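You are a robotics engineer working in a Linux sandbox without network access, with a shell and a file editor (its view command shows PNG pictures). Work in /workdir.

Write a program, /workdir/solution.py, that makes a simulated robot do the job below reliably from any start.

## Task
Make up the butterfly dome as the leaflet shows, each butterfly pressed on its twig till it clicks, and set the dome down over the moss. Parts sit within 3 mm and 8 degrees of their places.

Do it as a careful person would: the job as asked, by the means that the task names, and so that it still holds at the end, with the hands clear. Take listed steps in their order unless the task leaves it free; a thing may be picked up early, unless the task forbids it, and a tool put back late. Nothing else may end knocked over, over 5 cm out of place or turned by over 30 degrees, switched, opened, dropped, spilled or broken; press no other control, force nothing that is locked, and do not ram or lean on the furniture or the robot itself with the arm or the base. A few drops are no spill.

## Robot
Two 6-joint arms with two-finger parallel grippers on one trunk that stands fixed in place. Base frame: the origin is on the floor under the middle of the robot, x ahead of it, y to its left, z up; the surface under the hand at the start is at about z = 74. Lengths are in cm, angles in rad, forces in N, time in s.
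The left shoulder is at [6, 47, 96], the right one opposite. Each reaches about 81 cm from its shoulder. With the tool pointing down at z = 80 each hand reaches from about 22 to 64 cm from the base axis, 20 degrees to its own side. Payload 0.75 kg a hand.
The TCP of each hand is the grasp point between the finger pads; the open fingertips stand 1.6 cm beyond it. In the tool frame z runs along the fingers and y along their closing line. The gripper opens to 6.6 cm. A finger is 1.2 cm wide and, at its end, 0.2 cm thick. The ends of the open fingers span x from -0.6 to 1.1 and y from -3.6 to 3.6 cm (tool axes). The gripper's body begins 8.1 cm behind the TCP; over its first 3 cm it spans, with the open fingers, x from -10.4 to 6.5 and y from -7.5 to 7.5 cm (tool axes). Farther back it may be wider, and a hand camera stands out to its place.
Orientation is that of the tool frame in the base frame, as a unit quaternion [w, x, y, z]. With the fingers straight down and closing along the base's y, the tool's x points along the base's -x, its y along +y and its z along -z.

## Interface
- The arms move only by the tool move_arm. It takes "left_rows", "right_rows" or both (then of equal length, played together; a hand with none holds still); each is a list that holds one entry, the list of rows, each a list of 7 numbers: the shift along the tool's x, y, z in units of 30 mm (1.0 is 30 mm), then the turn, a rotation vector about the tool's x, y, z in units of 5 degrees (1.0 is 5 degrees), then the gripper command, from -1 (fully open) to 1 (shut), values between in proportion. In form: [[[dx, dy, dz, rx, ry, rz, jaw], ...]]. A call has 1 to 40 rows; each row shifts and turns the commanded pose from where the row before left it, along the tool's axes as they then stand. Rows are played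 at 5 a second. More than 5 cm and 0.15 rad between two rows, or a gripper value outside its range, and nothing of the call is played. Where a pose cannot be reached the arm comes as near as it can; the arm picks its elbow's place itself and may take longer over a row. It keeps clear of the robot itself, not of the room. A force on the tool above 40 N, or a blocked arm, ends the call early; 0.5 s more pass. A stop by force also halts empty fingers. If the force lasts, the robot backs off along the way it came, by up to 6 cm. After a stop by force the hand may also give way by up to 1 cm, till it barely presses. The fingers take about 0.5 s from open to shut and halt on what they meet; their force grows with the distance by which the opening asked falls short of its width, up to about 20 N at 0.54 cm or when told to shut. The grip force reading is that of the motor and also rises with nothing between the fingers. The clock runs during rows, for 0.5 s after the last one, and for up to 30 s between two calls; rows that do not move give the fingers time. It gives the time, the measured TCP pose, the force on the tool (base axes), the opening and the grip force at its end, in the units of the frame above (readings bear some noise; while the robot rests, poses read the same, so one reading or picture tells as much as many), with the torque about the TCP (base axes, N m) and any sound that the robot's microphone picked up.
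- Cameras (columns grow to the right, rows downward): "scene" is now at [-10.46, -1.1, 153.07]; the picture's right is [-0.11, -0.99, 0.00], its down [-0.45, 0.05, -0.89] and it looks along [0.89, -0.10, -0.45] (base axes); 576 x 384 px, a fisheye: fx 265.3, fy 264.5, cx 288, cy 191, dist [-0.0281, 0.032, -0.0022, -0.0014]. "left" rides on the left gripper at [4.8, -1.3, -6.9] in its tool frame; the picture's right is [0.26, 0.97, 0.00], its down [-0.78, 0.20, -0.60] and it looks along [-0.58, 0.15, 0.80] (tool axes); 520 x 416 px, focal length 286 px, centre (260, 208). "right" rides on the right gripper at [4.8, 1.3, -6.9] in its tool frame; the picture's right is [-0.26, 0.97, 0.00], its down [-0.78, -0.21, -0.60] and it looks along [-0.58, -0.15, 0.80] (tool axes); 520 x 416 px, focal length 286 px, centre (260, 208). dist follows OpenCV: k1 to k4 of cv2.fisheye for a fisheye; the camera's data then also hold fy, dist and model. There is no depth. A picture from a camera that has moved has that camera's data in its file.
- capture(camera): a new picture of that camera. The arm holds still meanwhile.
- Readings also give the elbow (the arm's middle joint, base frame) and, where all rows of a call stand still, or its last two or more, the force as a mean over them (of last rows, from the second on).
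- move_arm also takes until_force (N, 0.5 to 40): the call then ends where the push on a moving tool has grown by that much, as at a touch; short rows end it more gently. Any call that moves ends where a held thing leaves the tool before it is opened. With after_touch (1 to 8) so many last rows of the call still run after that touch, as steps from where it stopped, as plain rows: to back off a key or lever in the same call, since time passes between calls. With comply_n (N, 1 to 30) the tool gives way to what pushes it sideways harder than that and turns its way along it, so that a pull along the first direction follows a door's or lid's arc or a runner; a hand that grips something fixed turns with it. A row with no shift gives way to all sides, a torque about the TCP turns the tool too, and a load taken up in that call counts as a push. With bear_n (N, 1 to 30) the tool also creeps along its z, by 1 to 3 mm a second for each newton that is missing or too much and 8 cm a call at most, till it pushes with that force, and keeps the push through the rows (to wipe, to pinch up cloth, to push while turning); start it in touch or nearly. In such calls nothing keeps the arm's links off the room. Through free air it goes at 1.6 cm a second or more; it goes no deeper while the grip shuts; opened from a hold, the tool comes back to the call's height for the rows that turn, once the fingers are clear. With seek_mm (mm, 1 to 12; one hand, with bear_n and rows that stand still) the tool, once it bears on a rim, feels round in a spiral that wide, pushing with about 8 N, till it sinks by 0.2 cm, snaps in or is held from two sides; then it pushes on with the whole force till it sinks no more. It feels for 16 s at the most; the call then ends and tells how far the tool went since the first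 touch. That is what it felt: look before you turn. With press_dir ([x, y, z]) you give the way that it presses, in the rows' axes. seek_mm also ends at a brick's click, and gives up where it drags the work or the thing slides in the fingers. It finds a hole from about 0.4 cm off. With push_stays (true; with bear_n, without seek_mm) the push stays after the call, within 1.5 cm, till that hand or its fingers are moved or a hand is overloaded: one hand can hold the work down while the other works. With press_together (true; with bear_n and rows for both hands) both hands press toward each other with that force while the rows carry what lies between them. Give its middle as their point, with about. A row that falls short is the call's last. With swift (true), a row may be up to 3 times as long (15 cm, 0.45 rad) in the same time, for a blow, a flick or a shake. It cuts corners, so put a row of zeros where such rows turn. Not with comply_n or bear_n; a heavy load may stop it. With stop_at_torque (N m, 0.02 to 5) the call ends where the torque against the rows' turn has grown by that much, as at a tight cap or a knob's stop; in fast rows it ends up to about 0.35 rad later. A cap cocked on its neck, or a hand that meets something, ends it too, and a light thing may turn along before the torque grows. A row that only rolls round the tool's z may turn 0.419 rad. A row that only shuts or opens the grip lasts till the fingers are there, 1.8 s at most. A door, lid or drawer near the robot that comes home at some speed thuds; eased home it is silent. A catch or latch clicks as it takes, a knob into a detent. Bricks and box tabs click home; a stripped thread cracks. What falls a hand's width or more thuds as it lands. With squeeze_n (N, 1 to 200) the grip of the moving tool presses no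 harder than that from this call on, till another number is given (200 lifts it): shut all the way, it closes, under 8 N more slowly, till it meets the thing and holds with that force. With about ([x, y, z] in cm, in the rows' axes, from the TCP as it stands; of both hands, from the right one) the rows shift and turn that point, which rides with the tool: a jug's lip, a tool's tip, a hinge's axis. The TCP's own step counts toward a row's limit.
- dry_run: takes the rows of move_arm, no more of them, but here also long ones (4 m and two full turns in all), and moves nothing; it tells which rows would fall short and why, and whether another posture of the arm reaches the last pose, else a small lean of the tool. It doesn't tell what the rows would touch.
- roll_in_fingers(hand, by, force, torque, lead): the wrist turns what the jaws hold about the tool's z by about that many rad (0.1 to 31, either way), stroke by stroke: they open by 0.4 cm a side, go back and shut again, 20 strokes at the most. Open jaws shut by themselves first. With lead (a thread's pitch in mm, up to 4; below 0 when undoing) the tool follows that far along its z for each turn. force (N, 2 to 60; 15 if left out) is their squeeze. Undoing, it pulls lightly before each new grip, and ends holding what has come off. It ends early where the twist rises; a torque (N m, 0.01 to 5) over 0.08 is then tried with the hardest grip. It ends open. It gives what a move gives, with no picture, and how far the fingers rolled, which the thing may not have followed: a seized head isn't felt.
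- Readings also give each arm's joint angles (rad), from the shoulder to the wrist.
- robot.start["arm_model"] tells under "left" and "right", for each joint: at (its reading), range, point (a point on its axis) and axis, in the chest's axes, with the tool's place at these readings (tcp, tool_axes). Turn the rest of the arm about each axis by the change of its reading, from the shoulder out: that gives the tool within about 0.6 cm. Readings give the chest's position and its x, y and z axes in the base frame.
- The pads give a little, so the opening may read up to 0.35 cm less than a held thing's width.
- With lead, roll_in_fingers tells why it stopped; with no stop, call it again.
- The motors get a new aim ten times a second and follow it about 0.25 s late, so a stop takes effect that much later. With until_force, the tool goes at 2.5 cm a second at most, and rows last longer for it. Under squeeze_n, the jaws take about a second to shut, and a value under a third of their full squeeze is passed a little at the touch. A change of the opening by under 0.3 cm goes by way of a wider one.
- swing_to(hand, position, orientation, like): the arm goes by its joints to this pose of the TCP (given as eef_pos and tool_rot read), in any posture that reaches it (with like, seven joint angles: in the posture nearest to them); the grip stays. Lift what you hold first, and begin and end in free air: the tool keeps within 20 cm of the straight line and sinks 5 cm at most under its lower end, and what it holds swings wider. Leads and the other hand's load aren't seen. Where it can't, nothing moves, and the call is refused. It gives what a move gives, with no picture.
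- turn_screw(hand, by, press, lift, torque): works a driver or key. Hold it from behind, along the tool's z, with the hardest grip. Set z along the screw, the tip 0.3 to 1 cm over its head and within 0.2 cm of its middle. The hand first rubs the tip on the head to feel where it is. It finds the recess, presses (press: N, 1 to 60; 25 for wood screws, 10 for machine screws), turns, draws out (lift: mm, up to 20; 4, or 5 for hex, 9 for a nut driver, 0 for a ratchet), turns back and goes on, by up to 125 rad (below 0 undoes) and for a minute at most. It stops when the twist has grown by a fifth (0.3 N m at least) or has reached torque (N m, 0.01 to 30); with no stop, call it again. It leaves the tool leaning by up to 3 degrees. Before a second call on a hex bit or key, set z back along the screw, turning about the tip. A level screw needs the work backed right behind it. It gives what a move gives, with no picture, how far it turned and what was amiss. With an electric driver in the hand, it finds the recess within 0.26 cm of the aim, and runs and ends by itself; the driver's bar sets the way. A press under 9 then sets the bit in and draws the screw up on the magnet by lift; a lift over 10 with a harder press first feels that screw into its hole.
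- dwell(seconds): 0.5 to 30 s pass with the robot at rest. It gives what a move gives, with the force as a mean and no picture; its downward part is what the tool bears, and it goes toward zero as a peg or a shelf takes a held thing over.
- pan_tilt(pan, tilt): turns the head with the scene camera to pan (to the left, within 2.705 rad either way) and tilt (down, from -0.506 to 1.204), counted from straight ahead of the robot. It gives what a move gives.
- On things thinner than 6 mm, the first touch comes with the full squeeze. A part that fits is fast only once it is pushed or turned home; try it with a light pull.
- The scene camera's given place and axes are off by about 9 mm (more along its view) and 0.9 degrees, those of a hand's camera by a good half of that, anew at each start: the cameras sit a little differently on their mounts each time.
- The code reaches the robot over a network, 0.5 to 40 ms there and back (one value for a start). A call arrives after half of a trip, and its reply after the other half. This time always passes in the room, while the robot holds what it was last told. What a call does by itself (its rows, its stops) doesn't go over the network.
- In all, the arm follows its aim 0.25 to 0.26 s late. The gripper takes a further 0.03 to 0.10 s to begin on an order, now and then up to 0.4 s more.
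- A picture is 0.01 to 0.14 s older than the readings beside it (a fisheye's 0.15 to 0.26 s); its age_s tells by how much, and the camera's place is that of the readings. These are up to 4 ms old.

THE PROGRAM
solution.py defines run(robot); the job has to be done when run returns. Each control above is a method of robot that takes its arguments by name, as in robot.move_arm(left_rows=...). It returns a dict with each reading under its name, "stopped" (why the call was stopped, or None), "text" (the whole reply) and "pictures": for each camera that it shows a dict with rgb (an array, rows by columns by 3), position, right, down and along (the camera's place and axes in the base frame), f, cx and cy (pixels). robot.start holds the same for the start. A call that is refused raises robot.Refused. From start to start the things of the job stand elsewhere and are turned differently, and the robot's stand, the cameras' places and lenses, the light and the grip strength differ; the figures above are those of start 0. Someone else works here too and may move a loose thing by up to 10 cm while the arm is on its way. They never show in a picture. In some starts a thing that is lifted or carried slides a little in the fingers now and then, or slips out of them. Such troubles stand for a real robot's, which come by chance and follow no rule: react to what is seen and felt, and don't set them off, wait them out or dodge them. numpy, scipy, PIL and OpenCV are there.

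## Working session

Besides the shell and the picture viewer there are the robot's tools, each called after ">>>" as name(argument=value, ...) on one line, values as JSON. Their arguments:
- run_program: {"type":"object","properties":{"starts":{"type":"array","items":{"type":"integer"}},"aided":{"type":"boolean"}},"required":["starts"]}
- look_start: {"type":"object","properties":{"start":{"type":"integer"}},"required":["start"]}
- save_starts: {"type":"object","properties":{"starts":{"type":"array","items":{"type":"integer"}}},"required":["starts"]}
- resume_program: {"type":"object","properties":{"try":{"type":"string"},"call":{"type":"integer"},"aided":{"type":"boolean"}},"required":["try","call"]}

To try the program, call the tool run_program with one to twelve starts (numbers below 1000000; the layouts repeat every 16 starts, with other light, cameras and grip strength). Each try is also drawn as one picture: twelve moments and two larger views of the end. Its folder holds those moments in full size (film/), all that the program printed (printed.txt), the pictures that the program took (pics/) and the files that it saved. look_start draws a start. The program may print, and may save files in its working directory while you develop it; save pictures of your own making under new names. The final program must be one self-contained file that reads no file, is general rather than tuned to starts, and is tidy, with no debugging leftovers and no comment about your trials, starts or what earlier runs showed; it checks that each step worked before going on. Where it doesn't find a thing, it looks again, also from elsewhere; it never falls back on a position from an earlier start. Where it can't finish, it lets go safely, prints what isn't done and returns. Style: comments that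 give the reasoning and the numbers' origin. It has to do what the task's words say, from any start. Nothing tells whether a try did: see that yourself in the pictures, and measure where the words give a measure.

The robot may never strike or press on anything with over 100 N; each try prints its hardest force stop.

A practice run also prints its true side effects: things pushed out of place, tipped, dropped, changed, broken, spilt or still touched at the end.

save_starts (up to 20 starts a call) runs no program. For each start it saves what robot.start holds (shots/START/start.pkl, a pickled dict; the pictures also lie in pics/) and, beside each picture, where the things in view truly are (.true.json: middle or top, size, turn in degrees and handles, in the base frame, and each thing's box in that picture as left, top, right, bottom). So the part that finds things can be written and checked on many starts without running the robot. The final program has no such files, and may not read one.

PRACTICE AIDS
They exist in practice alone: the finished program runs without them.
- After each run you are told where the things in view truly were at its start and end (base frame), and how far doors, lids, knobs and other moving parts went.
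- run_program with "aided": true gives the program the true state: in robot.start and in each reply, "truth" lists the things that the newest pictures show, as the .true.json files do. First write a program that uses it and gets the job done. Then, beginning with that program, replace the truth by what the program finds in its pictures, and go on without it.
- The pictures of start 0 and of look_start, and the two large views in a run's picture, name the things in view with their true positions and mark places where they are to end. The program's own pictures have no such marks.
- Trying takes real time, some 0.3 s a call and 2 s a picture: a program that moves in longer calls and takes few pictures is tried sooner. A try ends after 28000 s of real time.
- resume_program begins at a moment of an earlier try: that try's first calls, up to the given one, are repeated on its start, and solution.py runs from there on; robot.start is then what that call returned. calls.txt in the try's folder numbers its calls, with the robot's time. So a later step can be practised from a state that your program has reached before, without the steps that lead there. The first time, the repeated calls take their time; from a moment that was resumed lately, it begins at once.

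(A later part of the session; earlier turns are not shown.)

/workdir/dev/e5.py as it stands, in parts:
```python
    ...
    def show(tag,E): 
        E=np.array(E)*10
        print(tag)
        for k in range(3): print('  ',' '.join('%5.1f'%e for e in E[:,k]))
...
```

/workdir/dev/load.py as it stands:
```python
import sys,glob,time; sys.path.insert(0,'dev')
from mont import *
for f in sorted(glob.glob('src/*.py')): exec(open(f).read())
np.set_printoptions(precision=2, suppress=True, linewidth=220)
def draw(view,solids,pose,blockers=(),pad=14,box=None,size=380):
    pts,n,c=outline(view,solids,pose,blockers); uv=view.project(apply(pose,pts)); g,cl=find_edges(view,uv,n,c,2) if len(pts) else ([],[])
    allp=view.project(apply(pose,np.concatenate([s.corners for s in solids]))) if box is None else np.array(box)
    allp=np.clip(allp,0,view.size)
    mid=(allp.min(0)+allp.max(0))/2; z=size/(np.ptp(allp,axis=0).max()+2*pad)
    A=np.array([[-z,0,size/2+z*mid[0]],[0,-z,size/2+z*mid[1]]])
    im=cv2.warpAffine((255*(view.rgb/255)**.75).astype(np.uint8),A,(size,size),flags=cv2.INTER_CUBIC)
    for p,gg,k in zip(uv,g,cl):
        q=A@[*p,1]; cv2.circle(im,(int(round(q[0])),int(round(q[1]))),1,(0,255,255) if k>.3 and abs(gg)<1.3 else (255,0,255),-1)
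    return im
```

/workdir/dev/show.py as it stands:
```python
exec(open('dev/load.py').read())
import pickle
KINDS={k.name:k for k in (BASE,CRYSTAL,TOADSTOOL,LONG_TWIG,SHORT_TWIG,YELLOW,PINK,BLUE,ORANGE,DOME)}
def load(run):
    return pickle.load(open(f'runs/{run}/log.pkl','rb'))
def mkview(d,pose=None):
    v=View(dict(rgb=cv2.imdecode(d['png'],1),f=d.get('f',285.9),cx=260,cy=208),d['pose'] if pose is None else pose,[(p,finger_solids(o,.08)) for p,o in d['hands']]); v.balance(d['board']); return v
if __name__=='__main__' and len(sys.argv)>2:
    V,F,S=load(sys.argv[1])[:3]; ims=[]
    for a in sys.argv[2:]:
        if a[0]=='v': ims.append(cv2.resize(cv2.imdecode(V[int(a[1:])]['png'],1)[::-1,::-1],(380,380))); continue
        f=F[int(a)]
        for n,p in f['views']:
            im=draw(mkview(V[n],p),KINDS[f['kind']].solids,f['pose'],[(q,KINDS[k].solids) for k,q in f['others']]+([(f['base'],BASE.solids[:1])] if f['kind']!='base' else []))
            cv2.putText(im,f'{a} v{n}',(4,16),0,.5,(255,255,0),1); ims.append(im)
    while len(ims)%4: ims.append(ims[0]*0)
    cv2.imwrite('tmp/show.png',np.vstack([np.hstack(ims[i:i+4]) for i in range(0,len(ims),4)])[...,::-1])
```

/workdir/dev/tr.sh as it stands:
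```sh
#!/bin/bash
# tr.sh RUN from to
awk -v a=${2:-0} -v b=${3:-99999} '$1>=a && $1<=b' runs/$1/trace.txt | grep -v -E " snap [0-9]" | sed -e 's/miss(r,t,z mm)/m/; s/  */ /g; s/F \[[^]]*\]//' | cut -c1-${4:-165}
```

>>> run_program(starts=[0,1,3,7,8,11,12,13,14,15], aided=true)

```text
start 0: the program ran to its end; ended at 1196 s after 747 calls; force stops 0; side effects: none; picture: runs/021_start0/film.png
truly, at the start (base frame, cm): toadstool middle [56.4, 34.1, 77.2], turned 52.0 degrees; toadstool middle [59.3, 23.8, 77.2], turned 60.0 degrees; crystal point middle [63.6, 15.9, 77.8], turned -105.0 degrees; long twig middle [39.0, 19.5, 79.9], turned -90.0 degrees; long twig middle [51.0, 19.5, 79.9], turned -90.0 degrees; short twig middle [57.0, 19.5, 78.2], turned -90.0 degrees; short twig middle [45.0, 19.5, 78.2], turned -90.0 degrees; clear dome middle [56.8, -16.5, 83.3], turned -90.0 degrees; blue butterfly middle [45.1, -11.5, 77.0], turned -90.0 degrees; orange butterfly middle [37.6, -20.0, 77.0], turned -90.0 degrees; yellow butterfly middle [37.6, -11.5, 77.0], turned -90.0 degrees; pink butterfly middle [45.1, -20.0, 77.0], turned -90.0 degrees; mossy base middle [49.5, 3.5, 76.3], turned -90.0 degrees; butterfly dome project board middle [48.5, 3.5, 75.3], turned -90.0 degrees
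truly, at the end (base frame, cm): toadstool middle [49.4, 3.4, 78.3], turned 15.0 degrees; toadstool middle [45.0, 3.4, 78.3], turned 93.0 degrees; crystal point middle [54.7, 3.4, 78.9], turned -150.0 degrees; long twig middle [52.1, 6.5, 80.9], turned 60.0 degrees; long twig middle [52.2, 0.2, 80.9], turned -102.0 degrees; short twig middle [47.6, -0.1, 79.2], turned -102.0 degrees; short twig middle [47.6, 6.8, 79.2], turned 109.0 degrees; clear dome middle [49.7, 3.5, 84.9], turned -72.0 degrees; blue butterfly middle [52.2, 6.5, 85.8], turned -89.0 degrees; orange butterfly middle [52.3, 0.2, 85.8], turned -91.0 degrees; yellow butterfly middle [47.7, 6.8, 82.4], turned -90.0 degrees; pink butterfly middle [47.6, -0.1, 82.4], turned -90.0 degrees
Pressed home, but not seen to sit exactly: crystal in the rear hole.

start 1: the program ran to its end; ended at 1139 s after 668 calls; force stops 0; side effects: none; picture: runs/021_start1/film.png
truly, at the start (base frame, cm): toadstool middle [52.3, 18.8, 77.2], turned 102.0 degrees; toadstool middle [68.3, 18.2, 77.2], turned 164.0 degrees; crystal point middle [57.3, 28.8, 77.8], turned 151.0 degrees; long twig middle [44.0, 14.5, 79.9], turned -90.0 degrees; long twig middle [56.0, 14.5, 79.9], turned -90.0 degrees; short twig middle [62.0, 14.5, 78.2], turned -90.0 degrees; short twig middle [50.0, 14.5, 78.2], turned -90.0 degrees; clear dome middle [61.8, -21.5, 83.3], turned -90.0 degrees; blue butterfly middle [50.1, -16.5, 77.0], turned -90.0 degrees; orange butterfly middle [42.6, -25.0, 77.0], turned -90.0 degrees; yellow butterfly middle [42.6, -16.5, 77.0], turned -90.0 degrees; pink butterfly middle [50.1, -25.0, 77.0], turned -90.0 degrees; mossy base middle [54.5, -1.5, 76.3], turned -90.0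 degrees; butterfly dome project board middle [53.5, -1.5, 75.3], turned -90.0 degrees
truly, at the end (base frame, cm): toadstool middle [49.8, -1.6, 78.3], turned 143.0 degrees; crystal point middle [59.5, -1.5, 78.9], turned 91.0 degrees; long twig middle [57.1, -4.6, 80.9], turned 165.0 degrees; long twig middle [56.9, 1.6, 80.9], turned -97.0 degrees; short twig middle [52.4, 1.8, 79.2], turned -101.0 degrees; short twig middle [52.4, -5.0, 79.2], turned -176.0 degrees; clear dome middle [54.4, -1.6, 84.9], turned -77.0 degrees; blue butterfly middle [57.0, 1.6, 85.8], turned -88.0 degrees; orange butterfly middle [57.1, -4.6, 85.8], turned -89.0 degrees; yellow butterfly middle [52.4, 1.8, 82.4], turned -91.0 degrees; pink butterfly middle [52.5, -5.0, 82.4], turned -91.0 degrees

start 3: the program ran to its end; ended at 1228 s after 741 calls; force stops 0; side effects: none; picture: runs/021_start3/film.png
truly, at the start (base frame, cm): toadstool middle [30.5, -13.4, 75.1], turned 113.0 degrees; toadstool middle [39.8, 27.6, 76.1], turned -59.0 degrees; crystal point middle [37.1, 2.3, 77.8], turned -92.0 degrees; long twig middle [39.0, 9.5, 79.9], turned -90.0 degrees; long twig middle [51.0, 9.5, 79.9], turned -90.0 degrees; short twig middle [57.0, 9.5, 78.2], turned -90.0 degrees; short twig middle [45.0, 9.5, 78.2], turned -90.0 degrees; clear dome middle [56.8, -26.5, 83.3], turned -90.0 degrees; blue butterfly middle [45.1, -21.5, 77.0], turned -90.0 degrees; orange butterfly middle [37.6, -30.0, 77.0], turned -90.0 degrees; yellow butterfly middle [37.6, -21.5, 77.0], turned -90.0 degrees; pink butterfly middle [45.1, -30.0, 77.0], turned -90.0 degrees; mossy base middle [49.5, -6.5, 76.3], turned -90.0 degrees; butterfly dome project board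 middle [48.5, -6.5, 75.3], turned -90.0 degrees
truly, at the end (base frame, cm): toadstool middle [44.9, -6.7, 78.3], turned -102.0 degrees; crystal point middle [54.5, -6.4, 78.9], turned -89.0 degrees; long twig middle [52.1, -9.6, 80.9], turned -114.0 degrees; long twig middle [51.9, -3.5, 80.9], turned -98.0 degrees; short twig middle [47.4, -3.3, 79.2], turned -101.0 degrees; short twig middle [47.5, -10.1, 79.2], turned -75.0 degrees; clear dome middle [49.6, -6.7, 84.9], turned -76.0 degrees; blue butterfly middle [52.0, -3.5, 85.8], turned -88.0 degrees; orange butterfly middle [52.2, -9.6, 85.8], turned -89.0 degrees; yellow butterfly middle [47.4, -3.3, 82.4], turned -88.0 degrees; pink butterfly middle [47.6, -10.1, 82.4], turned -85.0 degrees

start 7: the program ran to its end; ended at 1232 s after 727 calls; force stops 0; side effects: none; picture: runs/021_start7/film.png
truly, at the start (base frame, cm): toadstool middle [28.1, 14.1, 77.2], turned -157.0 degrees; toadstool middle [60.3, 11.0, 76.1], turned -72.0 degrees; crystal point middle [25.6, 11.6, 74.8], turned 37.0 degrees; long twig middle [34.0, 14.5, 79.9], turned -90.0 degrees; long twig middle [46.0, 14.5, 79.9], turned -90.0 degrees; short twig middle [52.0, 14.5, 78.2], turned -90.0 degrees; short twig middle [40.0, 14.5, 78.2], turned -90.0 degrees; clear dome middle [51.8, -21.5, 83.3], turned -90.0 degrees; blue butterfly middle [40.1, -16.5, 77.0], turned -90.0 degrees; orange butterfly middle [32.6, -25.0, 77.0], turned -90.0 degrees; yellow butterfly middle [32.6, -16.5, 77.0], turned -90.0 degrees; pink butterfly middle [40.1, -25.0, 77.0], turned -90.0 degrees; mossy base middle [44.5, -1.5, 76.3], turned -90.0 degrees; butterfly dome project board middle [43.5, -1.5, 75.3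], turned -90.0 degrees
truly, at the end (base frame, cm): toadstool middle [44.5, -1.5, 78.3], turned 176.0 degrees; toadstool middle [40.0, -1.5, 78.3], turned -138.0 degrees; crystal point middle [49.7, -1.5, 78.9], turned -81.0 degrees; long twig middle [47.2, -4.6, 80.9], turned -108.0 degrees; long twig middle [47.1, 1.6, 80.9], turned 27.0 degrees; short twig middle [42.6, 1.9, 79.2], turned -93.0 degrees; short twig middle [42.6, -4.9, 79.2], turned 162.0 degrees; clear dome middle [44.5, -1.4, 84.9], turned -72.0 degrees; blue butterfly middle [47.2, 1.6, 85.8], turned -92.0 degrees; orange butterfly middle [47.2, -4.6, 85.8], turned -91.0 degrees; yellow butterfly middle [42.6, 1.9, 82.4], turned -91.0 degrees; pink butterfly middle [42.6, -4.9, 82.4], turned -92.0 degrees

start 8: the program ran to its end; ended at 1251 s after 720 calls; force stops 0; side effects: none; picture: runs/021_start8/film.png
truly, at the start (base frame, cm): toadstool middle [54.1, 18.5, 77.2], turned -19.0 degrees; toadstool middle [31.2, 19.3, 77.2], turned -179.0 degrees; long twig middle [29.0, 14.5, 79.9], turned -90.0 degrees; long twig middle [41.0, 14.5, 79.9], turned -90.0 degrees; short twig middle [47.0, 14.5, 78.2], turned -90.0 degrees; short twig middle [35.0, 14.5, 78.2], turned -90.0 degrees; clear dome middle [46.8, -21.5, 83.3], turned -90.0 degrees; blue butterfly middle [35.1, -16.5, 77.0], turned -90.0 degrees; orange butterfly middle [27.6, -25.0, 77.0], turned -90.0 degrees; yellow butterfly middle [27.6, -16.5, 77.0], turned -90.0 degrees; pink butterfly middle [35.1, -25.0, 77.0], turned -90.0 degrees; mossy base middle [39.5, -1.5, 76.3], turned -90.0 degrees; butterfly dome project board middle [38.5, -1.5, 75.3], turned -90.0 degrees; butterfly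 dome leaflet middle [70.1, 8.7, 87.3], turned -86.0 degrees
truly, at the end (base frame, cm): toadstool middle [39.4, -1.6, 78.3], turned -37.0 degrees; toadstool middle [34.9, -1.6, 78.3], turned -169.0 degrees; crystal point middle [44.6, -1.5, 78.9], turned 152.0 degrees; long twig middle [42.1, -4.7, 80.9], turned -136.0 degrees; long twig middle [42.1, 1.5, 80.9], turned 26.0 degrees; short twig middle [37.5, 1.8, 79.2], turned -106.0 degrees; short twig middle [37.5, -5.0, 79.2], turned -56.0 degrees; clear dome middle [39.5, -1.8, 84.9], turned -51.0 degrees; blue butterfly middle [42.2, 1.5, 85.8], turned -90.0 degrees; orange butterfly middle [42.2, -4.7, 85.8], turned -91.0 degrees; yellow butterfly middle [37.5, 1.8, 82.4], turned -91.0 degrees; pink butterfly middle [37.6, -5.0, 82.4], turned -90.0 degrees; purple t-shirt middle [57.5, 49.4, 77.5], its own corners (two of the hem, then the upper outer ends) [[61.8, 49.4, 74.5], [57.5, 51.0, 74.5], [52.6, 57.4, 74.5], [58.6, 38.8, 74.7]], the middle of its top edge [52.5, 46.9, 74.5], 20% lying open; green t-shirt middle [56.5, -52.4, 77.5], its own corners (two of the hem, then the upper outer ends) [[52.2, -52.4, 74.5], [56.5, -54.0, 74.5], [61.4, -60.4, 74.5], [55.4, -41.8, 74.7]], the middle of its top edge [61.5, -49.9, 74.5], 20% lying open

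start 11: the program ran to its end; ended at 4015 s after 2833 calls; force stops 0; side effects: none; picture: runs/021_start11/film.png
truly, at the start (base frame, cm): toadstool middle [61.3, 4.8, 77.2], turned 159.0 degrees; toadstool middle [60.2, -4.3, 77.2], turned 73.0 degrees; crystal point middle [29.5, -11.3, 76.7], turned 49.0 degrees; long twig middle [39.0, 4.5, 79.9], turned -90.0 degrees; long twig middle [51.0, 4.5, 79.9], turned -90.0 degrees; short twig middle [57.0, 4.5, 78.2], turned -90.0 degrees; short twig middle [45.0, 4.5, 78.2], turned -90.0 degrees; clear dome middle [56.8, -31.5, 83.3], turned -90.0 degrees; blue butterfly middle [45.1, -26.5, 77.0], turned -90.0 degrees; orange butterfly middle [37.6, -35.0, 77.0], turned -90.0 degrees; yellow butterfly middle [37.6, -26.5, 77.0], turned -90.0 degrees; pink butterfly middle [45.1, -35.0, 77.0], turned -90.0 degrees; mossy base middle [49.5, -11.5, 76.3], turned -90.0 degrees; butterfly dome project board middle [48.5, -11.5, 75.3], turned -90.0 degrees
truly, at the end (base frame, cm): toadstool middle [49.7, -11.5, 78.3], turned 151.0 degrees; toadstool middle [45.1, -11.7, 78.3], turned 148.0 degrees; crystal point middle [54.8, -11.3, 78.9], turned -148.0 degrees; long twig middle [52.5, -14.5, 80.9], turned -100.0 degrees; long twig middle [52.2, -8.2, 80.9], turned -114.0 degrees; short twig middle [47.6, -8.1, 79.2], turned -103.0 degrees; short twig middle [47.9, -15.0, 79.2], turned -105.0 degrees; clear dome middle [49.9, -11.3, 84.9], turned -65.0 degrees; blue butterfly middle [52.3, -8.2, 85.8], turned -87.0 degrees; orange butterfly middle [52.5, -14.5, 85.8], turned -89.0 degrees; yellow butterfly middle [47.7, -8.1, 82.4], turned -86.0 degrees; pink butterfly middle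 [47.9, -15.0, 82.4], turned -88.0 degrees
Trouble: the toadstool won't go home.
Trouble: the toadstool isn't where it was.
Trouble: the toadstool won't go home.
Trouble: the toadstool won't go home.
Trouble: the toadstool won't go home.
Trouble: the toadstool can't be made out in the fingers.
Trouble: the toadstool won't go home.
Trouble: the toadstool can't be made out in the fingers.
Pressed home, but not seen to sit exactly: crystal in the rear hole.
Pressed home, but not seen to sit exactly: toadstool in the middle hole.

start 12: the program ran to its end; ended at 366 s after 227 calls; force stops 0; side effects: none; picture: runs/021_start12/film.png
truly, at the start (base frame, cm): toadstool middle [36.5, 22.3, 77.2], turned -17.0 degrees; toadstool middle [63.8, -0.3, 77.2], turned -42.0 degrees; crystal point middle [45.9, 9.0, 77.8], turned -71.0 degrees; long twig middle [39.0, 14.5, 79.9], turned -90.0 degrees; long twig middle [51.0, 14.5, 79.9], turned -90.0 degrees; short twig middle [57.0, 14.5, 78.2], turned -90.0 degrees; short twig middle [45.0, 14.5, 78.2], turned -90.0 degrees; clear dome middle [59.4, -26.4, 83.3], turned 95.0 degrees; blue butterfly middle [45.1, -16.5, 77.0], turned -90.0 degrees; orange butterfly middle [37.6, -25.0, 77.0], turned -90.0 degrees; yellow butterfly middle [37.6, -16.5, 77.0], turned -90.0 degrees; pink butterfly middle [45.1, -25.0, 77.0], turned -90.0 degrees; mossy base middle [49.5, -1.5, 76.3], turned -90.0 degrees; butterfly dome project board middle [48.5, -1.5, 75.3], turned -90.0 degrees
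truly, at the end (base frame, cm): toadstool middle [49.5, -1.5, 78.3], turned 111.0 degrees; toadstool middle [63.8, -0.3, 77.2], turned -42.0 degrees; crystal point middle [54.7, -1.4, 78.9], turned -91.0 degrees; long twig middle [39.0, 14.5, 79.9], turned -90.0 degrees; long twig middle [51.0, 14.5, 79.9], turned -90.0 degrees; clear dome middle [59.4, -26.4, 83.3], turned 95.0 degrees; blue butterfly middle [45.1, -16.5, 77.0], turned -90.0 degrees; orange butterfly middle [37.6, -25.0, 77.0], turned -90.0 degrees; yellow butterfly middle [37.6, -16.5, 77.0], turned -90.0 degrees; pink butterfly middle [45.1, -25.0, 77.0], turned -90.0 degrees
Trouble: the toadstool can't be gripped.
Trouble: the toadstool can't be gripped.
Trouble: the toadstool can't be gripped.
Trouble: the toadstool can't be gripped.
Trouble: the toadstool can't be gripped.
Trouble: the toadstool can't be gripped.
Trouble: the toadstool can't be gripped.
Trouble: the toadstool can't be gripped.
Trouble: the toadstool can't be gripped.
Trouble: the toadstool can't be gripped.
Not done: toadstool in the front hole.
Not done: long twig in the rear right hole.
Not done: short twig in the front right hole.
Not done: long twig in the rear left hole.
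Not done: short twig in the front left hole.
Not done: yellow butterfly on the front left twig.
Not done: pink butterfly on the front right twig.
Not done: blue butterfly on the rear left twig.
Not done: orange butterfly on the rear right twig.
Not done: dome over the moss.

start 13: the program ran to its end; ended at 530 s after 287 calls; force stops 0; side effects: bd toadstool0 on the floor; picture: runs/021_start13/film.png
truly, at the start (base frame, cm): toadstool middle [44.2, 33.8, 75.3], turned 175.0 degrees; toadstool middle [57.5, -7.8, 77.2], turned -95.0 degrees; crystal point middle [55.4, 16.5, 77.8], turned -146.0 degrees; long twig middle [34.0, 14.5, 79.9], turned -90.0 degrees; long twig middle [46.0, 14.5, 79.9], turned -90.0 degrees; short twig middle [52.0, 14.5, 78.2], turned -90.0 degrees; short twig middle [40.0, 14.5, 78.2], turned -90.0 degrees; clear dome middle [54.4, -25.9, 83.3], turned -94.0 degrees; blue butterfly middle [40.1, -16.5, 77.0], turned -90.0 degrees; orange butterfly middle [32.6, -25.0, 77.0], turned -90.0 degrees; yellow butterfly middle [32.6, -16.5, 77.0], turned -90.0 degrees; pink butterfly middle [40.1, -25.0, 77.0], turned -90.0 degrees; mossy base middle [44.5, -1.5, 76.3], turned -90.0 degrees; butterfly dome project board middle [43.5, -1.5, 75.3], turned -90.0 degrees; butterfly dome leaflet middle [74.2, 6.3, 87.3], turned -88.0 degrees
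truly, at the end (base frame, cm): toadstool middle [31.2, -13.4, 1.0], turned 168.0 degrees; toadstool middle [44.4, -1.6, 78.3], turned -53.0 degrees; crystal point middle [49.6, -1.4, 78.9], turned -85.0 degrees; long twig middle [34.0, 14.5, 79.9], turned -90.0 degrees; long twig middle [46.0, 14.5, 79.9], turned -90.0 degrees; clear dome middle [54.4, -25.9, 83.3], turned -94.0 degrees; blue butterfly middle [40.1, -16.5, 77.0], turned -90.0 degrees; orange butterfly middle [32.6, -25.0, 77.0], turned -90.0 degrees; yellow butterfly middle [32.6, -16.5, 77.0], turned -90.0 degrees; pink butterfly middle [40.1, -25.0, 77.0], turned -90.0 degrees
Trouble: the toadstool can't be made out in the fingers.
Trouble: the right arm was stopped: it fell short.
Trouble: the right arm was stopped: it fell short.
Trouble: the right arm was stopped: it fell short.
Trouble: the right arm was stopped: it fell short.
Trouble: the right arm was stopped: it fell short.
Trouble: the right arm was stopped: it fell short.
Trouble: the right arm was stopped: it fell short.
Trouble: the right arm was stopped: it fell short.
Not done: toadstool in the front hole.
Not done: long twig in the rear right hole.
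Not done: short twig in the front right hole.
Not done: long twig in the rear left hole.
Not done: short twig in the front left hole.
Not done: yellow butterfly on the front left twig.
Not done: pink butterfly on the front right twig.
Not done: blue butterfly on the rear left twig.
Not done: orange butterfly on the rear right twig.
Not done: dome over the moss.

start 14: the program ran to its end; ended at 1423 s after 868 calls; force stops 0; side effects: none; picture: runs/021_start14/film.png
truly, at the start (base frame, cm): toadstool middle [45.4, 26.7, 77.2], turned 16.0 degrees; toadstool middle [33.1, 4.0, 77.2], turned -129.0 degrees; crystal point middle [56.2, 30.8, 77.8], turned 161.0 degrees; long twig middle [39.0, 14.5, 79.9], turned -90.0 degrees; long twig middle [51.0, 14.5, 79.9], turned -90.0 degrees; short twig middle [57.0, 14.5, 78.2], turned -90.0 degrees; short twig middle [45.0, 14.5, 78.2], turned -90.0 degrees; clear dome middle [56.8, -21.5, 83.3], turned -90.0 degrees; blue butterfly middle [45.1, -16.5, 77.0], turned -90.0 degrees; orange butterfly middle [37.6, -25.0, 77.0], turned -90.0 degrees; yellow butterfly middle [37.6, -16.5, 77.0], turned -90.0 degrees; pink butterfly middle [45.1, -25.0, 77.0], turned -90.0 degrees; mossy base middle [49.5, -1.5, 76.3], turned -90.0 degrees; butterfly dome project board middle [48.5, -1.5, 75.3], turned -90.0 degrees
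truly, at the end (base frame, cm): toadstool middle [49.4, -1.4, 78.3], turned -122.0 degrees; toadstool middle [44.9, -1.5, 78.3], turned -99.0 degrees; crystal point middle [54.6, -1.4, 78.9], turned 89.0 degrees; long twig middle [52.1, -4.5, 80.9], turned 176.0 degrees; long twig middle [52.1, 1.7, 80.9], turned -96.0 degrees; short twig middle [47.4, 1.9, 79.2], turned -101.0 degrees; short twig middle [47.5, -4.8, 79.2], turned 159.0 degrees; clear dome middle [49.6, -1.3, 84.9], turned -76.0 degrees; blue butterfly middle [52.1, 1.7, 85.8], turned -90.0 degrees; orange butterfly middle [52.2, -4.5, 85.8], turned -90.0 degrees; yellow butterfly middle [47.5, 1.9, 82.4], turned -90.0 degrees; pink butterfly middle [47.6, -4.8, 82.4], turned -91.0 degrees
Trouble: the toadstool isn't where it was.

start 15: the program ran to its end; ended at 1531 s after 889 calls; force stops 0; side effects: none; picture: runs/021_start15/film.png
truly, at the start (base frame, cm): toadstool middle [44.6, 17.1, 77.2], turned 12.0 degrees; toadstool middle [44.6, -3.8, 77.2], turned -128.0 degrees; crystal point middle [61.9, 19.3, 77.8], turned 178.0 degrees; long twig middle [49.0, 14.5, 79.9], turned -90.0 degrees; long twig middle [61.0, 14.5, 79.9], turned -90.0 degrees; short twig middle [67.0, 14.5, 78.2], turned -90.0 degrees; short twig middle [55.0, 14.5, 78.2], turned -90.0 degrees; clear dome middle [66.8, -21.5, 83.3], turned -90.0 degrees; blue butterfly middle [55.1, -16.5, 77.0], turned -90.0 degrees; orange butterfly middle [47.6, -25.0, 77.0], turned -90.0 degrees; yellow butterfly middle [47.6, -16.5, 77.0], turned -90.0 degrees; pink butterfly middle [55.1, -25.0, 77.0], turned -90.0 degrees; mossy base middle [59.5, -1.5, 76.3], turned -90.0 degrees; butterfly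 dome project board middle [58.5, -1.5, 75.3], turned -90.0 degrees
truly, at the end (base frame, cm): toadstool middle [54.8, -1.6, 78.3], turned -25.0 degrees; toadstool middle [59.4, -1.6, 78.3], turned -68.0 degrees; crystal point middle [64.6, -1.6, 78.9], turned -31.0 degrees; long twig middle [62.0, -4.8, 80.9], turned -108.0 degrees; long twig middle [62.0, 1.4, 80.9], turned -54.0 degrees; short twig middle [57.5, 1.7, 79.2], turned -97.0 degrees; short twig middle [57.4, -5.0, 79.2], turned -156.0 degrees; clear dome middle [59.5, -1.8, 84.9], turned -88.0 degrees; blue butterfly middle [62.1, 1.4, 85.8], turned -91.0 degrees; orange butterfly middle [62.0, -4.8, 85.8], turned -93.0 degrees; yellow butterfly middle [57.5, 1.7, 82.4], turned -94.0 degrees; pink butterfly middle [57.5, -5.0, 82.4], turned -91.0 degrees
Trouble: the crystal can't be put there as it is held.
```

```bash
cd /workdir; cp -r src tmp/src_run021; dev/tr.sh 021_start13 300 460 150 | head -90
```

```text
304 travel right [ 43.36 -31.14 111.8 ] tilt 12 head 33 miss [0.05 0.05 0.1 ] q [ 0.38 0.04 1.35 0.04 1.55 -0.2 ] call 149
304 fit 45 dome [0.71] [55] [ 54.42 -26.01 74.65] lean 0.1 yaw -4 moved [0.07 0.02 0. ] | truth err [ 0.03 -0.12 -0.4 ] tilt 0 yaw -4.0
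304 PLAN toadstool in the front hole from [44.86 34.77 74.67] 0.13 left [44.83 34.64 75.4 ] tilt 5 head 68 stopover 3.9s
304 GRASP call 150
311 travel right [ 33.4 -35.29 111.68] tilt -3 head 23 miss [ 0.13 0.02 -0.11] q [ 0.4 -0.15 1.55 0. 1.8 0. ] call 151
319 travel left [44.81 34.11 80.87] tilt 5 head 68 miss [0.04 0.02 0.22] q [-0.36 0.46 1.82 0.12 0.9 -1.62] call 152
319 fit 46 toadstool [0.8] [150] [43.36 31.6 74.79] lean 90.1 yaw 66 moved [-0.22 -0. 0.13] | truth err [ 0.08 -0.27 -0.52] tilt 94 yaw 265.0
321 glide l to [44.63 33.99 78.27] m [-0.2 -1.3 -0.7]  w 3.38 call 154
322 glide l to [44.64 34.13 76.77] m [-0.8 0. 0. ]  w 3.38 call 155
324 glide l to [44.65 34.23 75.58] m [-0.3 0.7 -0.6]  w 3.38 call 156
325 glide l to [44.66 34.31 74.78] m [1.1 0.8 0.4]  w 3.35 call 157
327 jaw 0 -> 2.38 5.8 call 158
329 jaw 0 -> 2.26 28.3 call 159
329 LIFT call 159
330 glide l to [43.36 31.6 75.39] m [-0.2 -0.4 -2.7]  w 2.26 call 160
331 glide l to [43.36 31.6 76.29] m [-1.7 -0.1 -2.6]  w 2.26 call 161
333 glide l to [43.36 31.6 77.79] m [-0.3 -1. -2. ]  w 2.26 call 162
333 fit 47 toadstool [0.65] [196] [43.83 31.48 78.41] lean 103.2 yaw 71 moved [ 0.51 -0.08 0.82] | truth err [ 0.13 -0.3 -0.28] tilt 101 yaw -87.0
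333 BRING call 163
347 travel left [31.55 -9.74 79.89] tilt 31 head -82 miss [-0.15 -0.38 0.3 ] q [-1.09 0.84 1.25 -0.35 0.58 0.59] call 165
347 SET_DOWN call 165
349 glide l to [31.04 -6.78 77.5 ] m [-2.4 1.2 -2.2]  w 2.26 call 166
350 glide l to [31.04 -6.78 76.7 ] m [-0.8 1.6 -1.2]  w 2.26 call 167
351 glide l to [31.04 -6.78 76.1 ] m [-0.9 1.4 -0.1]  w 2.26 call 168
352 glide l to [31.04 -6.78 75.8 ] m [-0.6 0.6 -0.8]  w 2.26 call 169
352 PRESS call 169
354 nudge [-0.01 -0.03 -0.25] foot [31.03 -6.79 75.54]  w 2.26 call 170
355 nudge [ 0. 0. -0.25] foot [31.06 -6.8 75.38]  w 2.26 call 171
356 nudge [-0.01 0.01 -0.25] foot [31.08 -6.87 75.31]  w 2.26 call 172
357 nudge [-0.02 0.03 -0.25] foot [31.13 -7.03 75.3 ]  w 2.26 call 173
357 RELEASE call 173
360 jaw 3.4 -> 3.38 0.1 call 175
361 glide l to [31.64 -9.6 76.76] m [-1.6 -1.3 -4.8]  w 3.38 call 176
362 glide l to [31.54 -8.88 78.17] m [-1.1 -0.7 -3.7]  w 3.38 call 177
365 glide l to [31.32 -7.19 81.49] m [-1.5 -0.3 -1.9]  w 3.38 call 178
365 fit 48 toadstool [0.8 0.64] [153 44] [31.06 -6.73 75.28] lean 73.2 yaw -77 moved [ 0. 0.28 -0.05] | truth err [-0.12 -0.13 -0.2 ] tilt 73 yaw 47.0
365 CHECK stopover True [ 0.01 0.03 -0.04] lean 4.1 yaw 1
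368 travel right [ 43.42 -31.12 111.81] tilt 12 head 33 miss [-0.09 0.08 0.08] q [ 0.38 0.04 1.34 0.04 1.55 -0.2 ] call 181
368 fit 49 dome [0.71] [55] [ 54.35 -26.03 74.65] lean 0.1 yaw -4 moved [-0.07 -0.03 -0. ] | truth err [-0.04 -0.15 -0.4 ] tilt 0 yaw -4.0
368 PLAN toadstool in the front hole from [31.74 -9.94 76.27] 0.71 right [31.74 -9.98 76.8 ] tilt -8 head -78 toadstoo 0.2s
368 GRASP call 182
376 travel left [ 33.58 35.29 111.73] tilt -3 head -23 miss [-0.04 0.02 -0.13] q [-0.4 -0.15 1.55 0. 1.8 0. ] call 183
386 travel right [ 31.83 -10.76 82.24] tilt -8 head -78 miss [-0.2 -0.07 0.05] q [0.9 0.46 1.77 0.14 0.82 2.17] call 185
386 fit 50 toadstool [0.64] [146] [31.09 -6.95 75.08] lean 72.3 yaw -78 moved [ 0.03 -0.22 -0.21] | truth err [-0.11 -0.35 -0.37] tilt 73 yaw 47.0
388 glide r to [ 31.69 -10.2 79.46] m [ 0.4 -0.4 0.1]  w 3.38 call 187
390 glide r to [ 31.68 -10.01 77.97] m [ 1. -0.9 0.3]  w 3.38 call 188
391 glide r to [31.66 -9.86 76.78] m [1.9 0.3 1.1]  w 3.38 call 189
392 glide r to [31.66 -9.76 75.99] m [1.1 0.7 0.4]  w 3.38 call 190
395 jaw 0 -> 2.37 7.5 call 191
396 jaw 0 -> 2.35 27.7 call 192
396 LIFT call 192
397 glide r to [31.09 -6.95 75.68] m [-1.7 -0.3 -4.7]  w 2.35 call 193
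399 glide r to [31.09 -6.95 76.58] m [-1.2 0. -1.9]  w 2.35 call 194
401 glide r to [31.09 -6.95 78.08] m [-2.2 -0.8 -2.3]  w 2.35 call 195
401 fit 51 toadstool [0.68] [218] [31.06 -7.13 77.87] lean 75.0 yaw -79 moved [0.08 0.05 0.08] | truth err [-0.08 -0.36 -0.48] tilt 72 yaw 44.0
401 BRING call 196
412 travel right [39.44 -2.27 82.8 ] tilt 68 head 55 miss [-0.15 -0.11 -0.1 ] q [ 0.91 0.64 1.99 -0.06 -0.68 0.02] call 198
412 INSERT call 198
412 POST_WATCHER call 198
418 travel left [34.68 4.9 86.26] tilt 33 head -55 miss [-0.11 0.06 -0.05] q [-0.98 0.37 1.87 0.02 0.32 -0.03] call 199
418 fit 52 base [0.55 0.82] [284 251] [44.59 -1.67 77.16] lean 0.0 yaw 2 moved [0.05 0.07 0. ] 
418 fit 55 toadstool [0.27 0.86] [211 57] [39.74 -1.8 79.29] lean 2.8 yaw 56 moved [-0.01 0.09 0.03] | truth err [ 0.05 -0.36 -0.28] tilt 3 yaw 157.0
418 fit 56 toadstool [0.21 0.78] [210 58] [39.71 -1.77 79.17] lean 5.7 yaw 56 moved [0.12 0.38 0.64] | truth err [ 0.16 -0.48 -0.41] tilt 3 yaw 157.0
418 fit 57 toadstool [0.2 0.76] [205 59] [39.7 -1.78 79.16] lean 5.4 yaw 55 moved [-0.47 -0.5 0.2 ] | truth err [ 0.16 -0.48 -0.41] tilt 3 yaw 157.0
418 fit 58 toadstool [0.27 0.85] [211 54] [39.74 -1.81 79.29] lean 2.7 yaw 55 moved [ 0.46 0.75 -0.06] | truth err [ 0.05 -0.36 -0.28] tilt 3 yaw 157.
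418 fit 59 toadstool [0.27 0.84] [211 57] [39.74 -1.81 79.29] lean 2.8 yaw 55 moved [-0.17 -0.18 -0.71] | truth err [ 0.05 -0.36 -0.27] tilt 3 yaw 157
418 fit 60 toadstool [0.27 0.83] [210 54] [39.74 -1.81 79.29] lean 2.8 yaw 55 moved [ 0.41 0.69 -0.28] | truth err [ 0.04 -0.36 -0.28] tilt 3 yaw 157.
418 fit 61 toadstool [0.27 0.85] [210 54] [39.74 -1.8 79.29] lean 2.9 yaw 55 moved [-0.46 -0.58 -0.13] | truth err [ 0.04 -0.36 -0.27] tilt 3 yaw 157.
418 fit 62 toadstool [0.27 0.85] [211 54] [39.74 -1.81 79.29] lean 2.8 yaw 55 moved [-0.01 0.08 0.03] | truth err [ 0.04 -0.36 -0.28] tilt 3 yaw 157.0
418 WATCH offset [-0.15 0.03 3.33] lean 2.8
421 glide r to [39.89 -1.83 79.26] m [-0.6 1.3 -2.5]  w 2.35 call 203
422 glide r to [39.89 -1.83 78.66] m [ 1.1 -1.1 2.6]  w 2.35 call 204
424 glide r to [39.89 -1.83 78.06] m [ 0.6 -0.2 0.7]  w 2.35 call 205
424 fit 63 base [0.62 0.53] [282 236] [44.69 -1.65 77.16] lean 0.0 yaw 2 moved [0.1 0.02 0. ] 
424 fit 66 toadstool [0.35 0.82] [209 55] [40.12 -1.66 78.17] lean 0.3 yaw 56 moved [0.08 0.06 0.02] | truth err [ 0.1 -0.36 -0.19] tilt 0 yaw 157.0
424 fit 67 toadstool [0.33 0.8 ] [210 56] [40.12 -1.66 78.17] lean 0.3 yaw 55 moved [0.27 0.34 0.74] | truth err [ 0.11 -0.36 -0.19] tilt 0 yaw 157.0
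424 fit 68 toadstool [0.33 0.82] [209 56] [40.12 -1.66 78.17] lean 0.3 yaw 55 moved [-0.33 -0.54 0.35] | truth err [ 0.11 -0.36 -0.19] tilt 0 yaw 157.
424 fit 69 toadstool [0.34 0.8 ] [211 56] [40.11 -1.66 78.17] lean 0.2 yaw 55 moved [ 0.54 0.73 -0.09] | truth err [ 0.11 -0.36 -0.19] tilt 0 yaw 157.
424 fit 70 toadstool [0.34 0.8 ] [211 56] [40.12 -1.66 78.17] lean 0.2 yaw 55 moved [-0.11 -0.22 -0.71] | truth err [ 0.11 -0.36 -0.19] tilt 0 yaw 157
424 fit 71 toadstool [0.34 0.8 ] [210 56] [40.12 -1.65 78.17] lean 0.3 yaw 55 moved [ 0.49 0.66 -0.32] | truth err [ 0.11 -0.36 -0.19] tilt 0 yaw 157.
424 fit 72 toadstool [0.35 0.8 ] [210 56] [40.12 -1.66 78.17] lean 0.3 yaw 55 moved [-0.37 -0.61 -0.12] | truth err [ 0.1 -0.36 -0.19] tilt 0 yaw 157.
424 fit 73 toadstool [0.34 0.8 ] [210 56] [40.12 -1.66 78.17] lean 0.3 yaw 55 moved [0.08 0.06 0.02] | truth err [ 0.11 -0.35 -0.19] tilt 0 yaw 157.0
424 WATCH offset [0.13 0.13 2.22] lean 0.3
426 glide r to [39.96 -1.83 77.86] m [ 0.1 0.5 -0.2]  w 2.35 call 208
426 PRESS call 208
427 nudge [ 0.01 -0.01 -0.25] foot [39.83 -1.88 77.56]  w 2.35 call 209
428 nudge [ 0.04 0.02 -0.25] foot [39.78 -1.91 77.25]  w 2.35 call 210
429 nudge [ 0.06 0.03 -0.25] foot [39.83 -1.85 77.2 ]  w 2.35 call 211
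430 nudge [ 0.04 0.01 -0.25] foot [39.88 -1.83 76.89]  w 2.35 call 212
431 nudge [ 0.03 0. -0.25] foot [39.86 -1.82 76.56]  w 2.35 call 213
```

```bash
cd /workdir; dev/tr.sh 021_start13 432 540 170 | grep -v -E "nudge|fit (7[89]|8[0-3]|8[6-9]|9[01]) " | head -42; python3 dev/show.py 021_start13 55 66 77 85
```

```text
440 fit 74 base [0.21 0.86] [243 202] [44.56 -1.65 77.16] lean 0.0 yaw 1 moved [-0.13 0. 0. ] 
440 fit 75 base [0.43] [245] [44.61 -1.65 77.19] lean 0.3 yaw 1 moved [ 0.06 -0.01 0.03] 
440 fit 77 toadstool [0.21 0.67] [175 33] [40.1 -1.57 75.97] lean 1.3 yaw 56 moved [-0.12 -0.13 0.01] | truth err [ 0.12 -0.42 -0.29] tilt 6 yaw 157.0
440 fit 84 toadstool [0.25 0.67] [167 30] [40.23 -2.56 76.1 ] lean 17.6 yaw 58 moved [ 0. -1.12 0.14] | truth err [ 0.16 -0.72 -0.26] tilt 6 yaw 157.0
440 WATCH offset [-0.48 -1.39 0.47] lean 32.6
445 glide r to [39.32 -3.16 79.98] m [-2. 0.3 -3.7]  w 2.35 call 225
445 fit 85 base [0.64 0.69] [289 250] [44.59 -1.8 77.16] lean 0.0 yaw 2 moved [ 0.03 -0.15 0. ] 
445 fit 92 toadstool [0.25 0.65] [197 40] [38.69 -3.44 80.12] lean 46.6 yaw 57 moved [-0.72 -0.49 -0.24] | truth err [-0.22 -0.77 0.09] tilt 6 yaw 157.0
445 fit 93 toadstool [0.24 0.66] [204 44] [38.68 -3.17 79.9 ] lean 40.6 yaw 55 moved [-0.14 0.66 -0.04] | truth err [-0.23 -0.7 0.02] tilt 6 yaw 157.0
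445 fit 94 toadstool [0.29 0.77] [214 52] [39.78 -1.84 79.16] lean 4.1 yaw 57 moved [ 0.14 0.76 -0.08] | truth err [ 0.07 -0.32 -0.21] tilt 6 yaw 157.0
445 fit 95 toadstool [0.3 0.7] [214 53] [39.77 -1.84 79.15] lean 4.0 yaw 60 moved [ 0.54 1.37 -0.47] | truth err [ 0.07 -0.33 -0.22] tilt 6 yaw 157.0
445 WATCH offset [-0.12 0.14 3.2 ] lean 4.1
448 glide r to [39.9 -1.98 79.26] m [ 0.7 -2.3 1.1]  w 2.35 call 228
449 glide r to [39.9 -1.98 78.66] m [0.6 0.1 1.5]  w 2.35 call 229
451 glide r to [39.9 -1.98 78.06] m [1.7 0.9 0.9]  w 2.35 call 230
451 fit 96 base [0.52 0.37] [293 222] [44.7 -1.74 77.16] lean 0.0 yaw 3 moved [0.1 0.06 0. ] 
451 fit 99 toadstool [0.27 0.84] [211 55] [39.98 -1.7 78.2 ] lean 1.6 yaw 57 moved [-0.02 0.01 0.01] | truth err [ 0.03 -0.36 -0.16] tilt 1 yaw 157.0
451 fit 100 toadstool [0.21 0.52] [211 58] [39.93 -1.68 78. ] lean 5.5 yaw 56 moved [0.08 0.24 0.56] | truth err [ 0.13 -0.44 -0.38] tilt 1 yaw 157.0
451 fit 101 toadstool [0.29 0.82] [210 55] [39.98 -1.7 78.2 ] lean 1.5 yaw 56 moved [-0.44 -0.62 0.27] | truth err [ 0.03 -0.36 -0.17] tilt 1 yaw 157.0
451 fit 102 toadstool [0.27 0.85] [211 55] [39.98 -1.7 78.2 ] lean 1.7 yaw 58 moved [ 0.42 0.67 -0.11] | truth err [ 0.03 -0.36 -0.17] tilt 1 yaw 157.0
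451 fit 103 toadstool [0.27 0.84] [211 55] [39.98 -1.7 78.2 ] lean 1.5 yaw 57 moved [-0.17 -0.21 -0.75] | truth err [ 0.03 -0.36 -0.17] tilt 1 yaw 157.0
451 fit 104 toadstool [0.28 0.8 ] [210 55] [39.98 -1.7 78.2 ] lean 1.5 yaw 56 moved [ 0.4 0.64 -0.26] | truth err [ 0.02 -0.36 -0.17] tilt 1 yaw 157.0
451 fit 105 toadstool [0.29 0.78] [210 55] [39.98 -1.7 78.2 ] lean 1.4 yaw 56 moved [-0.47 -0.65 -0.12] | truth err [ 0.02 -0.36 -0.17] tilt 1 yaw 157.0
451 fit 106 toadstool [0.28 0.8 ] [210 55] [39.98 -1.7 78.2 ] lean 1.5 yaw 56 moved [-0.02 0.01 0.01] | truth err [ 0.02 -0.36 -0.17] tilt 1 yaw 157.0
451 WATCH offset [0.09 0.28 2.24] lean 1.5
453 glide r to [39.87 -2.02 77.86] m [ 0.5 -0.4 -0.6]  w 2.35 call 233
453 PRESS call 233
468 fit 107 base [0.06 0.85] [171 196] [44.54 -1.73 77.16] lean 0.0 yaw 2 moved [-0.06 0.07 0. ] 
468 fit 108 base [0.46] [167] [44.66 -1.9 77.23] lean 0.4 yaw 2 moved [ 0.07 -0.1 0.07] 
468 fit 110 toadstool [0.16 0.64] [167 33] [40.14 -1.71 76. ] lean 2.6 yaw 56 moved [-0. -0.07 0.01] | truth err [ 0.2 -0.4 -0.27] tilt 5 yaw 158.0
468 fit 111 toadstool [0.12 0.68] [162 31] [40.13 -2.6 75.91] lean 13.1 yaw 57 moved [ 0.1 -0.78 0.69] | truth err [ 0.32 -0.73 -0.42] tilt 5 yaw 158.0
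468 fit 112 toadstool [0.11 0.77] [160 31] [40.34 -2.3 75.85] lean 5.5 yaw 55 moved [-0.23 -1.3 0.08] | truth err [ 0.38 -0.71 -0.43] tilt 5 yaw 158.0
468 fit 113 toadstool [0.19 0.73] [169 30] [39.45 -3.08 76.33] lean 27.2 yaw 58 moved [-0.24 -0.77 0.26] | truth err [-0. -0.81 -0.17] tilt 5 yaw 158.0
468 fit 114 toadstool [0.16 0.6 ] [166 35] [40.13 -1.68 76. ] lean 3.3 yaw 57 moved [-0.14 -0.22 -0.76] | truth err [ 0.19 -0.4 -0.27] tilt 5 yaw 158.0
468 fit 115 toadstool [0.17 0.68] [168 34] [40.14 -1.67 76. ] lean 3.7 yaw 57 moved [ 0.42 0.61 -0.21] | truth err [ 0.19 -0.4 -0.27] tilt 5 yaw 158.0
468 fit 116 toadstool [0.11 0.65] [157 34] [40.78 -1.97 75.89] lean 10.1 yaw 56 moved [ 0.2 -0.99 -0.26] | truth err [ 0.51 -0.58 -0.4 ] tilt 5 yaw 158.0
468 fit 117 toadstool [0.19 0.68] [172 31] [40.15 -2.64 76.1 ] lean 15.2 yaw 56 moved [ 0. -0.99 0.11] | truth err [ 0.2 -0.68 -0.24] tilt 5 yaw 158.0
468 FAILED the toadstool can't be made out in the fingers
468 LIFT call 248
470 glide r to [40.14 -1.65 76.59] m [-2.5 -0.4 -6. ]  w 2.35 call 249
471 glide r to [40.14 -1.65 77.49] m [-1.5 -0.7 -4.2]  w 2.35 call 250
473 glide r to [40.14 -1.65 78.99] m [-0.8 1.2 -0.1]  w 2.35 call 251
```

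View /workdir/tmp/show.png

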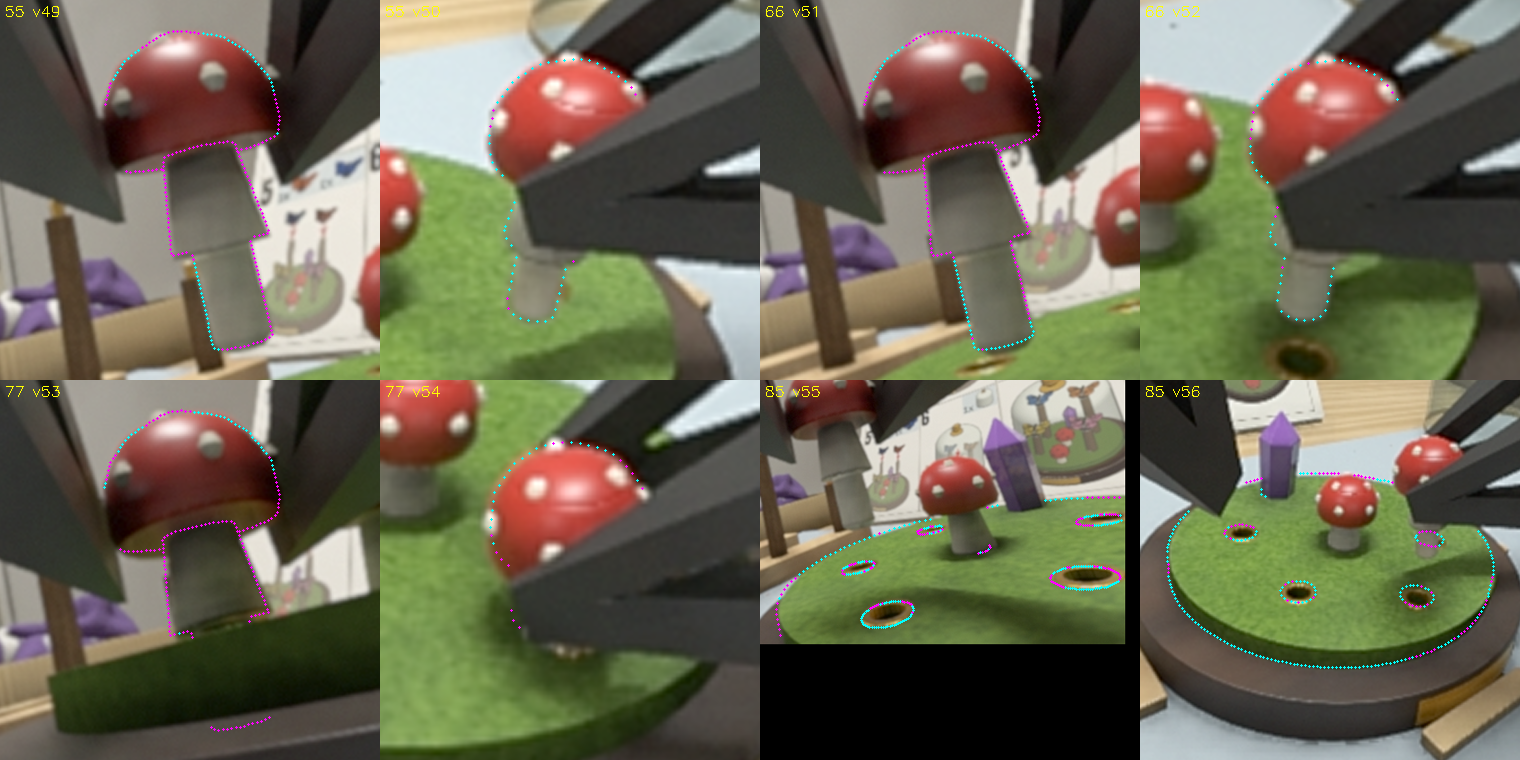

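```bash
cd /workdir && dev/tr.sh 021_start13 473 540 200 | head -40; tail -22 runs/021_start13/calls.txt | cut -c1-200 | head -12
```

```text
473 glide r to [40.14 -1.65 78.99] m [-0.8 1.2 -0.1]  w 2.35 call 251
473 fit 118 toadstool [0.22] [219] [40.06 -1.75 79.01] lean 1.9 yaw 57 moved [-0.01 -0.18 -0.02] | truth err [ 0.11 -0.4 -0.26] tilt 5 yaw 158.0
473 fit 119 toadstool [0.18] [250] [39.71 -2.56 78.33] lean 3.1 yaw 57 moved [-0.24 -0.8 0.07] | truth err [-0.11 -1.08 -0.94] tilt 5 yaw 158.0
473 fit 120 toadstool [0.18] [193] [40.5 -1.19 79.1 ] lean 6.4 yaw 54 moved [ 0. -0.26 0.29] | truth err [ 0.59 -0.03 -0.18] tilt 5 yaw 158.0
473 fit 121 toadstool [0.17] [196] [39.86 -1.98 79.15] lean 13.8 yaw 56 moved [0.23 0.27 0.04] | truth err [ 0.38 -0.29 -0.18] tilt 5 yaw 158.0
473 fit 122 toadstool [0.17] [187] [41.05 -0.82 79.65] lean 7.5 yaw 55 moved [ 0.85 0.57 -0.15] | truth err [0.93 0.41 0.37] tilt 5 yaw 158.0
473 fit 123 toadstool [0.23] [220] [39.97 -1.87 79. ] lean 0.6 yaw 57 moved [ 0.32 0.35 -0.25] | truth err [ 0.07 -0.44 -0.27] tilt 5 yaw 158.0
473 fit 124 toadstool [0.23] [204] [40.71 -0.97 79.22] lean 22.8 yaw 56 moved [ 0.2 -0.05 0.02] | truth err [ 0.27 -0.19 -0.22] tilt 5 yaw 158.0
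473 fit 125 toadstool [0.19] [197] [40.47 -1.22 79.04] lean 7.6 yaw 57 moved [0.4 0.36 0.01] | truth err [ 0.53 -0.1 -0.25] tilt 5 yaw 158.0
473 FAILED the toadstool can't be made out in the fingers
473 LIFT call 252
475 glide r to [40.08 -1.58 79.63] m [-0.3 0.2 -0.3]  w 2.35 call 253
476 glide r to [40.08 -1.58 80.53] m [-0.5 0.1 0.3]  w 2.35 call 254
478 glide r to [40.08 -1.58 82.03] m [-0.6 1.4 -1.3]  w 2.35 call 255
478 BRING call 255
486 TEXT ['right hand out of reach, approached as far as the arm can: row 34 (row 34: the arm would meet the other arm; short by 0.7 cm and 0.035 rad)']
486 FAILED the right arm didn't get where it was sent
486 LIFT call 256
488 glide r to [33.97 -5.63 78.21] m [1.3 0.6 0. ]  w 2.35 call 257
489 glide r to [33.97 -5.63 79.11] m [ 0. 1.6 -5.8]  w 2.35 call 258
491 glide r to [33.97 -5.63 80.61] m [ -0.2 1.9 -18.6]  w 2.35 call 259
491 BRING call 259
493 TEXT ['right hand out of reach, approached as far as the arm can: row 2 (row 2: the arm would meet the other arm; short by 2.1 cm and 0.035 rad)']
493 FAILED the right arm didn't get where it was sent
493 LIFT call 260
494 TEXT ['right hand out of reach, approached as far as the arm can: row 1 (row 1: the arm would meet the other arm; short by 1.5 cm and 0.017 rad)', 'the right wrist leant on something, up to 5 N']
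494 glide r to [33.92 -5.38 79.8 ] m [-0.1 -0. -5.8]  w 2.35 call 261
496 glide r to [33.92 -5.38 80.7 ] m [ 0.2 -0.2 -14.6]  w 2.35 call 262
496 TEXT ['right hand out of reach, approached as far as the arm can: row 1 (row 1: the arm would meet the other arm; short by 0.5 cm and 0.0 rad)']
496 glide r to [33.92 -5.38 82.2 ] m [ 0.7 -0.3 -29.7]  w 2.35 call 263
496 BRING call 263
496 FAILED the toadstool can't be put there as it is held
496 RELEASE call 263
497 TEXT ['right hand out of reach, approached as far as the arm can: row 1 (row 1: the arm would meet the other arm; short by 2.7 cm and 0.0 rad)']
499 TEXT ['heard: thud, thud']
499 jaw 3.4 -> 3.41 0.0 call 265
500 TEXT ['right hand out of reach, approached as far as the arm can: row 1 (row 1: the arm would meet the other arm; short by 1.1 cm and 0.017 rad)']
500 glide r to [35.44 -2.98 80.92] m [-0.3 -0.1 -9.2]  w 3.41 call 266
501 TEXT ['right hand out of reach, approached as far as the arm can: row 3 (row 3: the arm would meet the other arm; short by 0.3 cm and 0.0 rad)', 'the right wrist leant on something, up to 6 N']
501 glide r to [35.45 -2.92 82.53] m [ -0.5 -0.5 -24.1]  w 3.41 call 267
266 499.6 s move_arm
267 500.8 s move_arm
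268 501.5 s move_arm
269 502.3 s move_arm
270 503.0 s move_arm
271 504.1 s move_arm
272 504.9 s move_arm
273 505.7 s move_arm
274 506.4 s move_arm
275 507.6 s move_arm
276 508.3 s move_arm
277 509.6 s move_arm
```

```bash
cd /workdir && ls runs/021_start13/film | tail -4; python3 - <<'EOF'
import cv2
im=cv2.imread('runs/021_start13/film.png'); cv2.imwrite('tmp/show.png',im[400:])
EOF
```

```text
08_287s.png
09_361s.png
10_432s.png
11_530s.png
```

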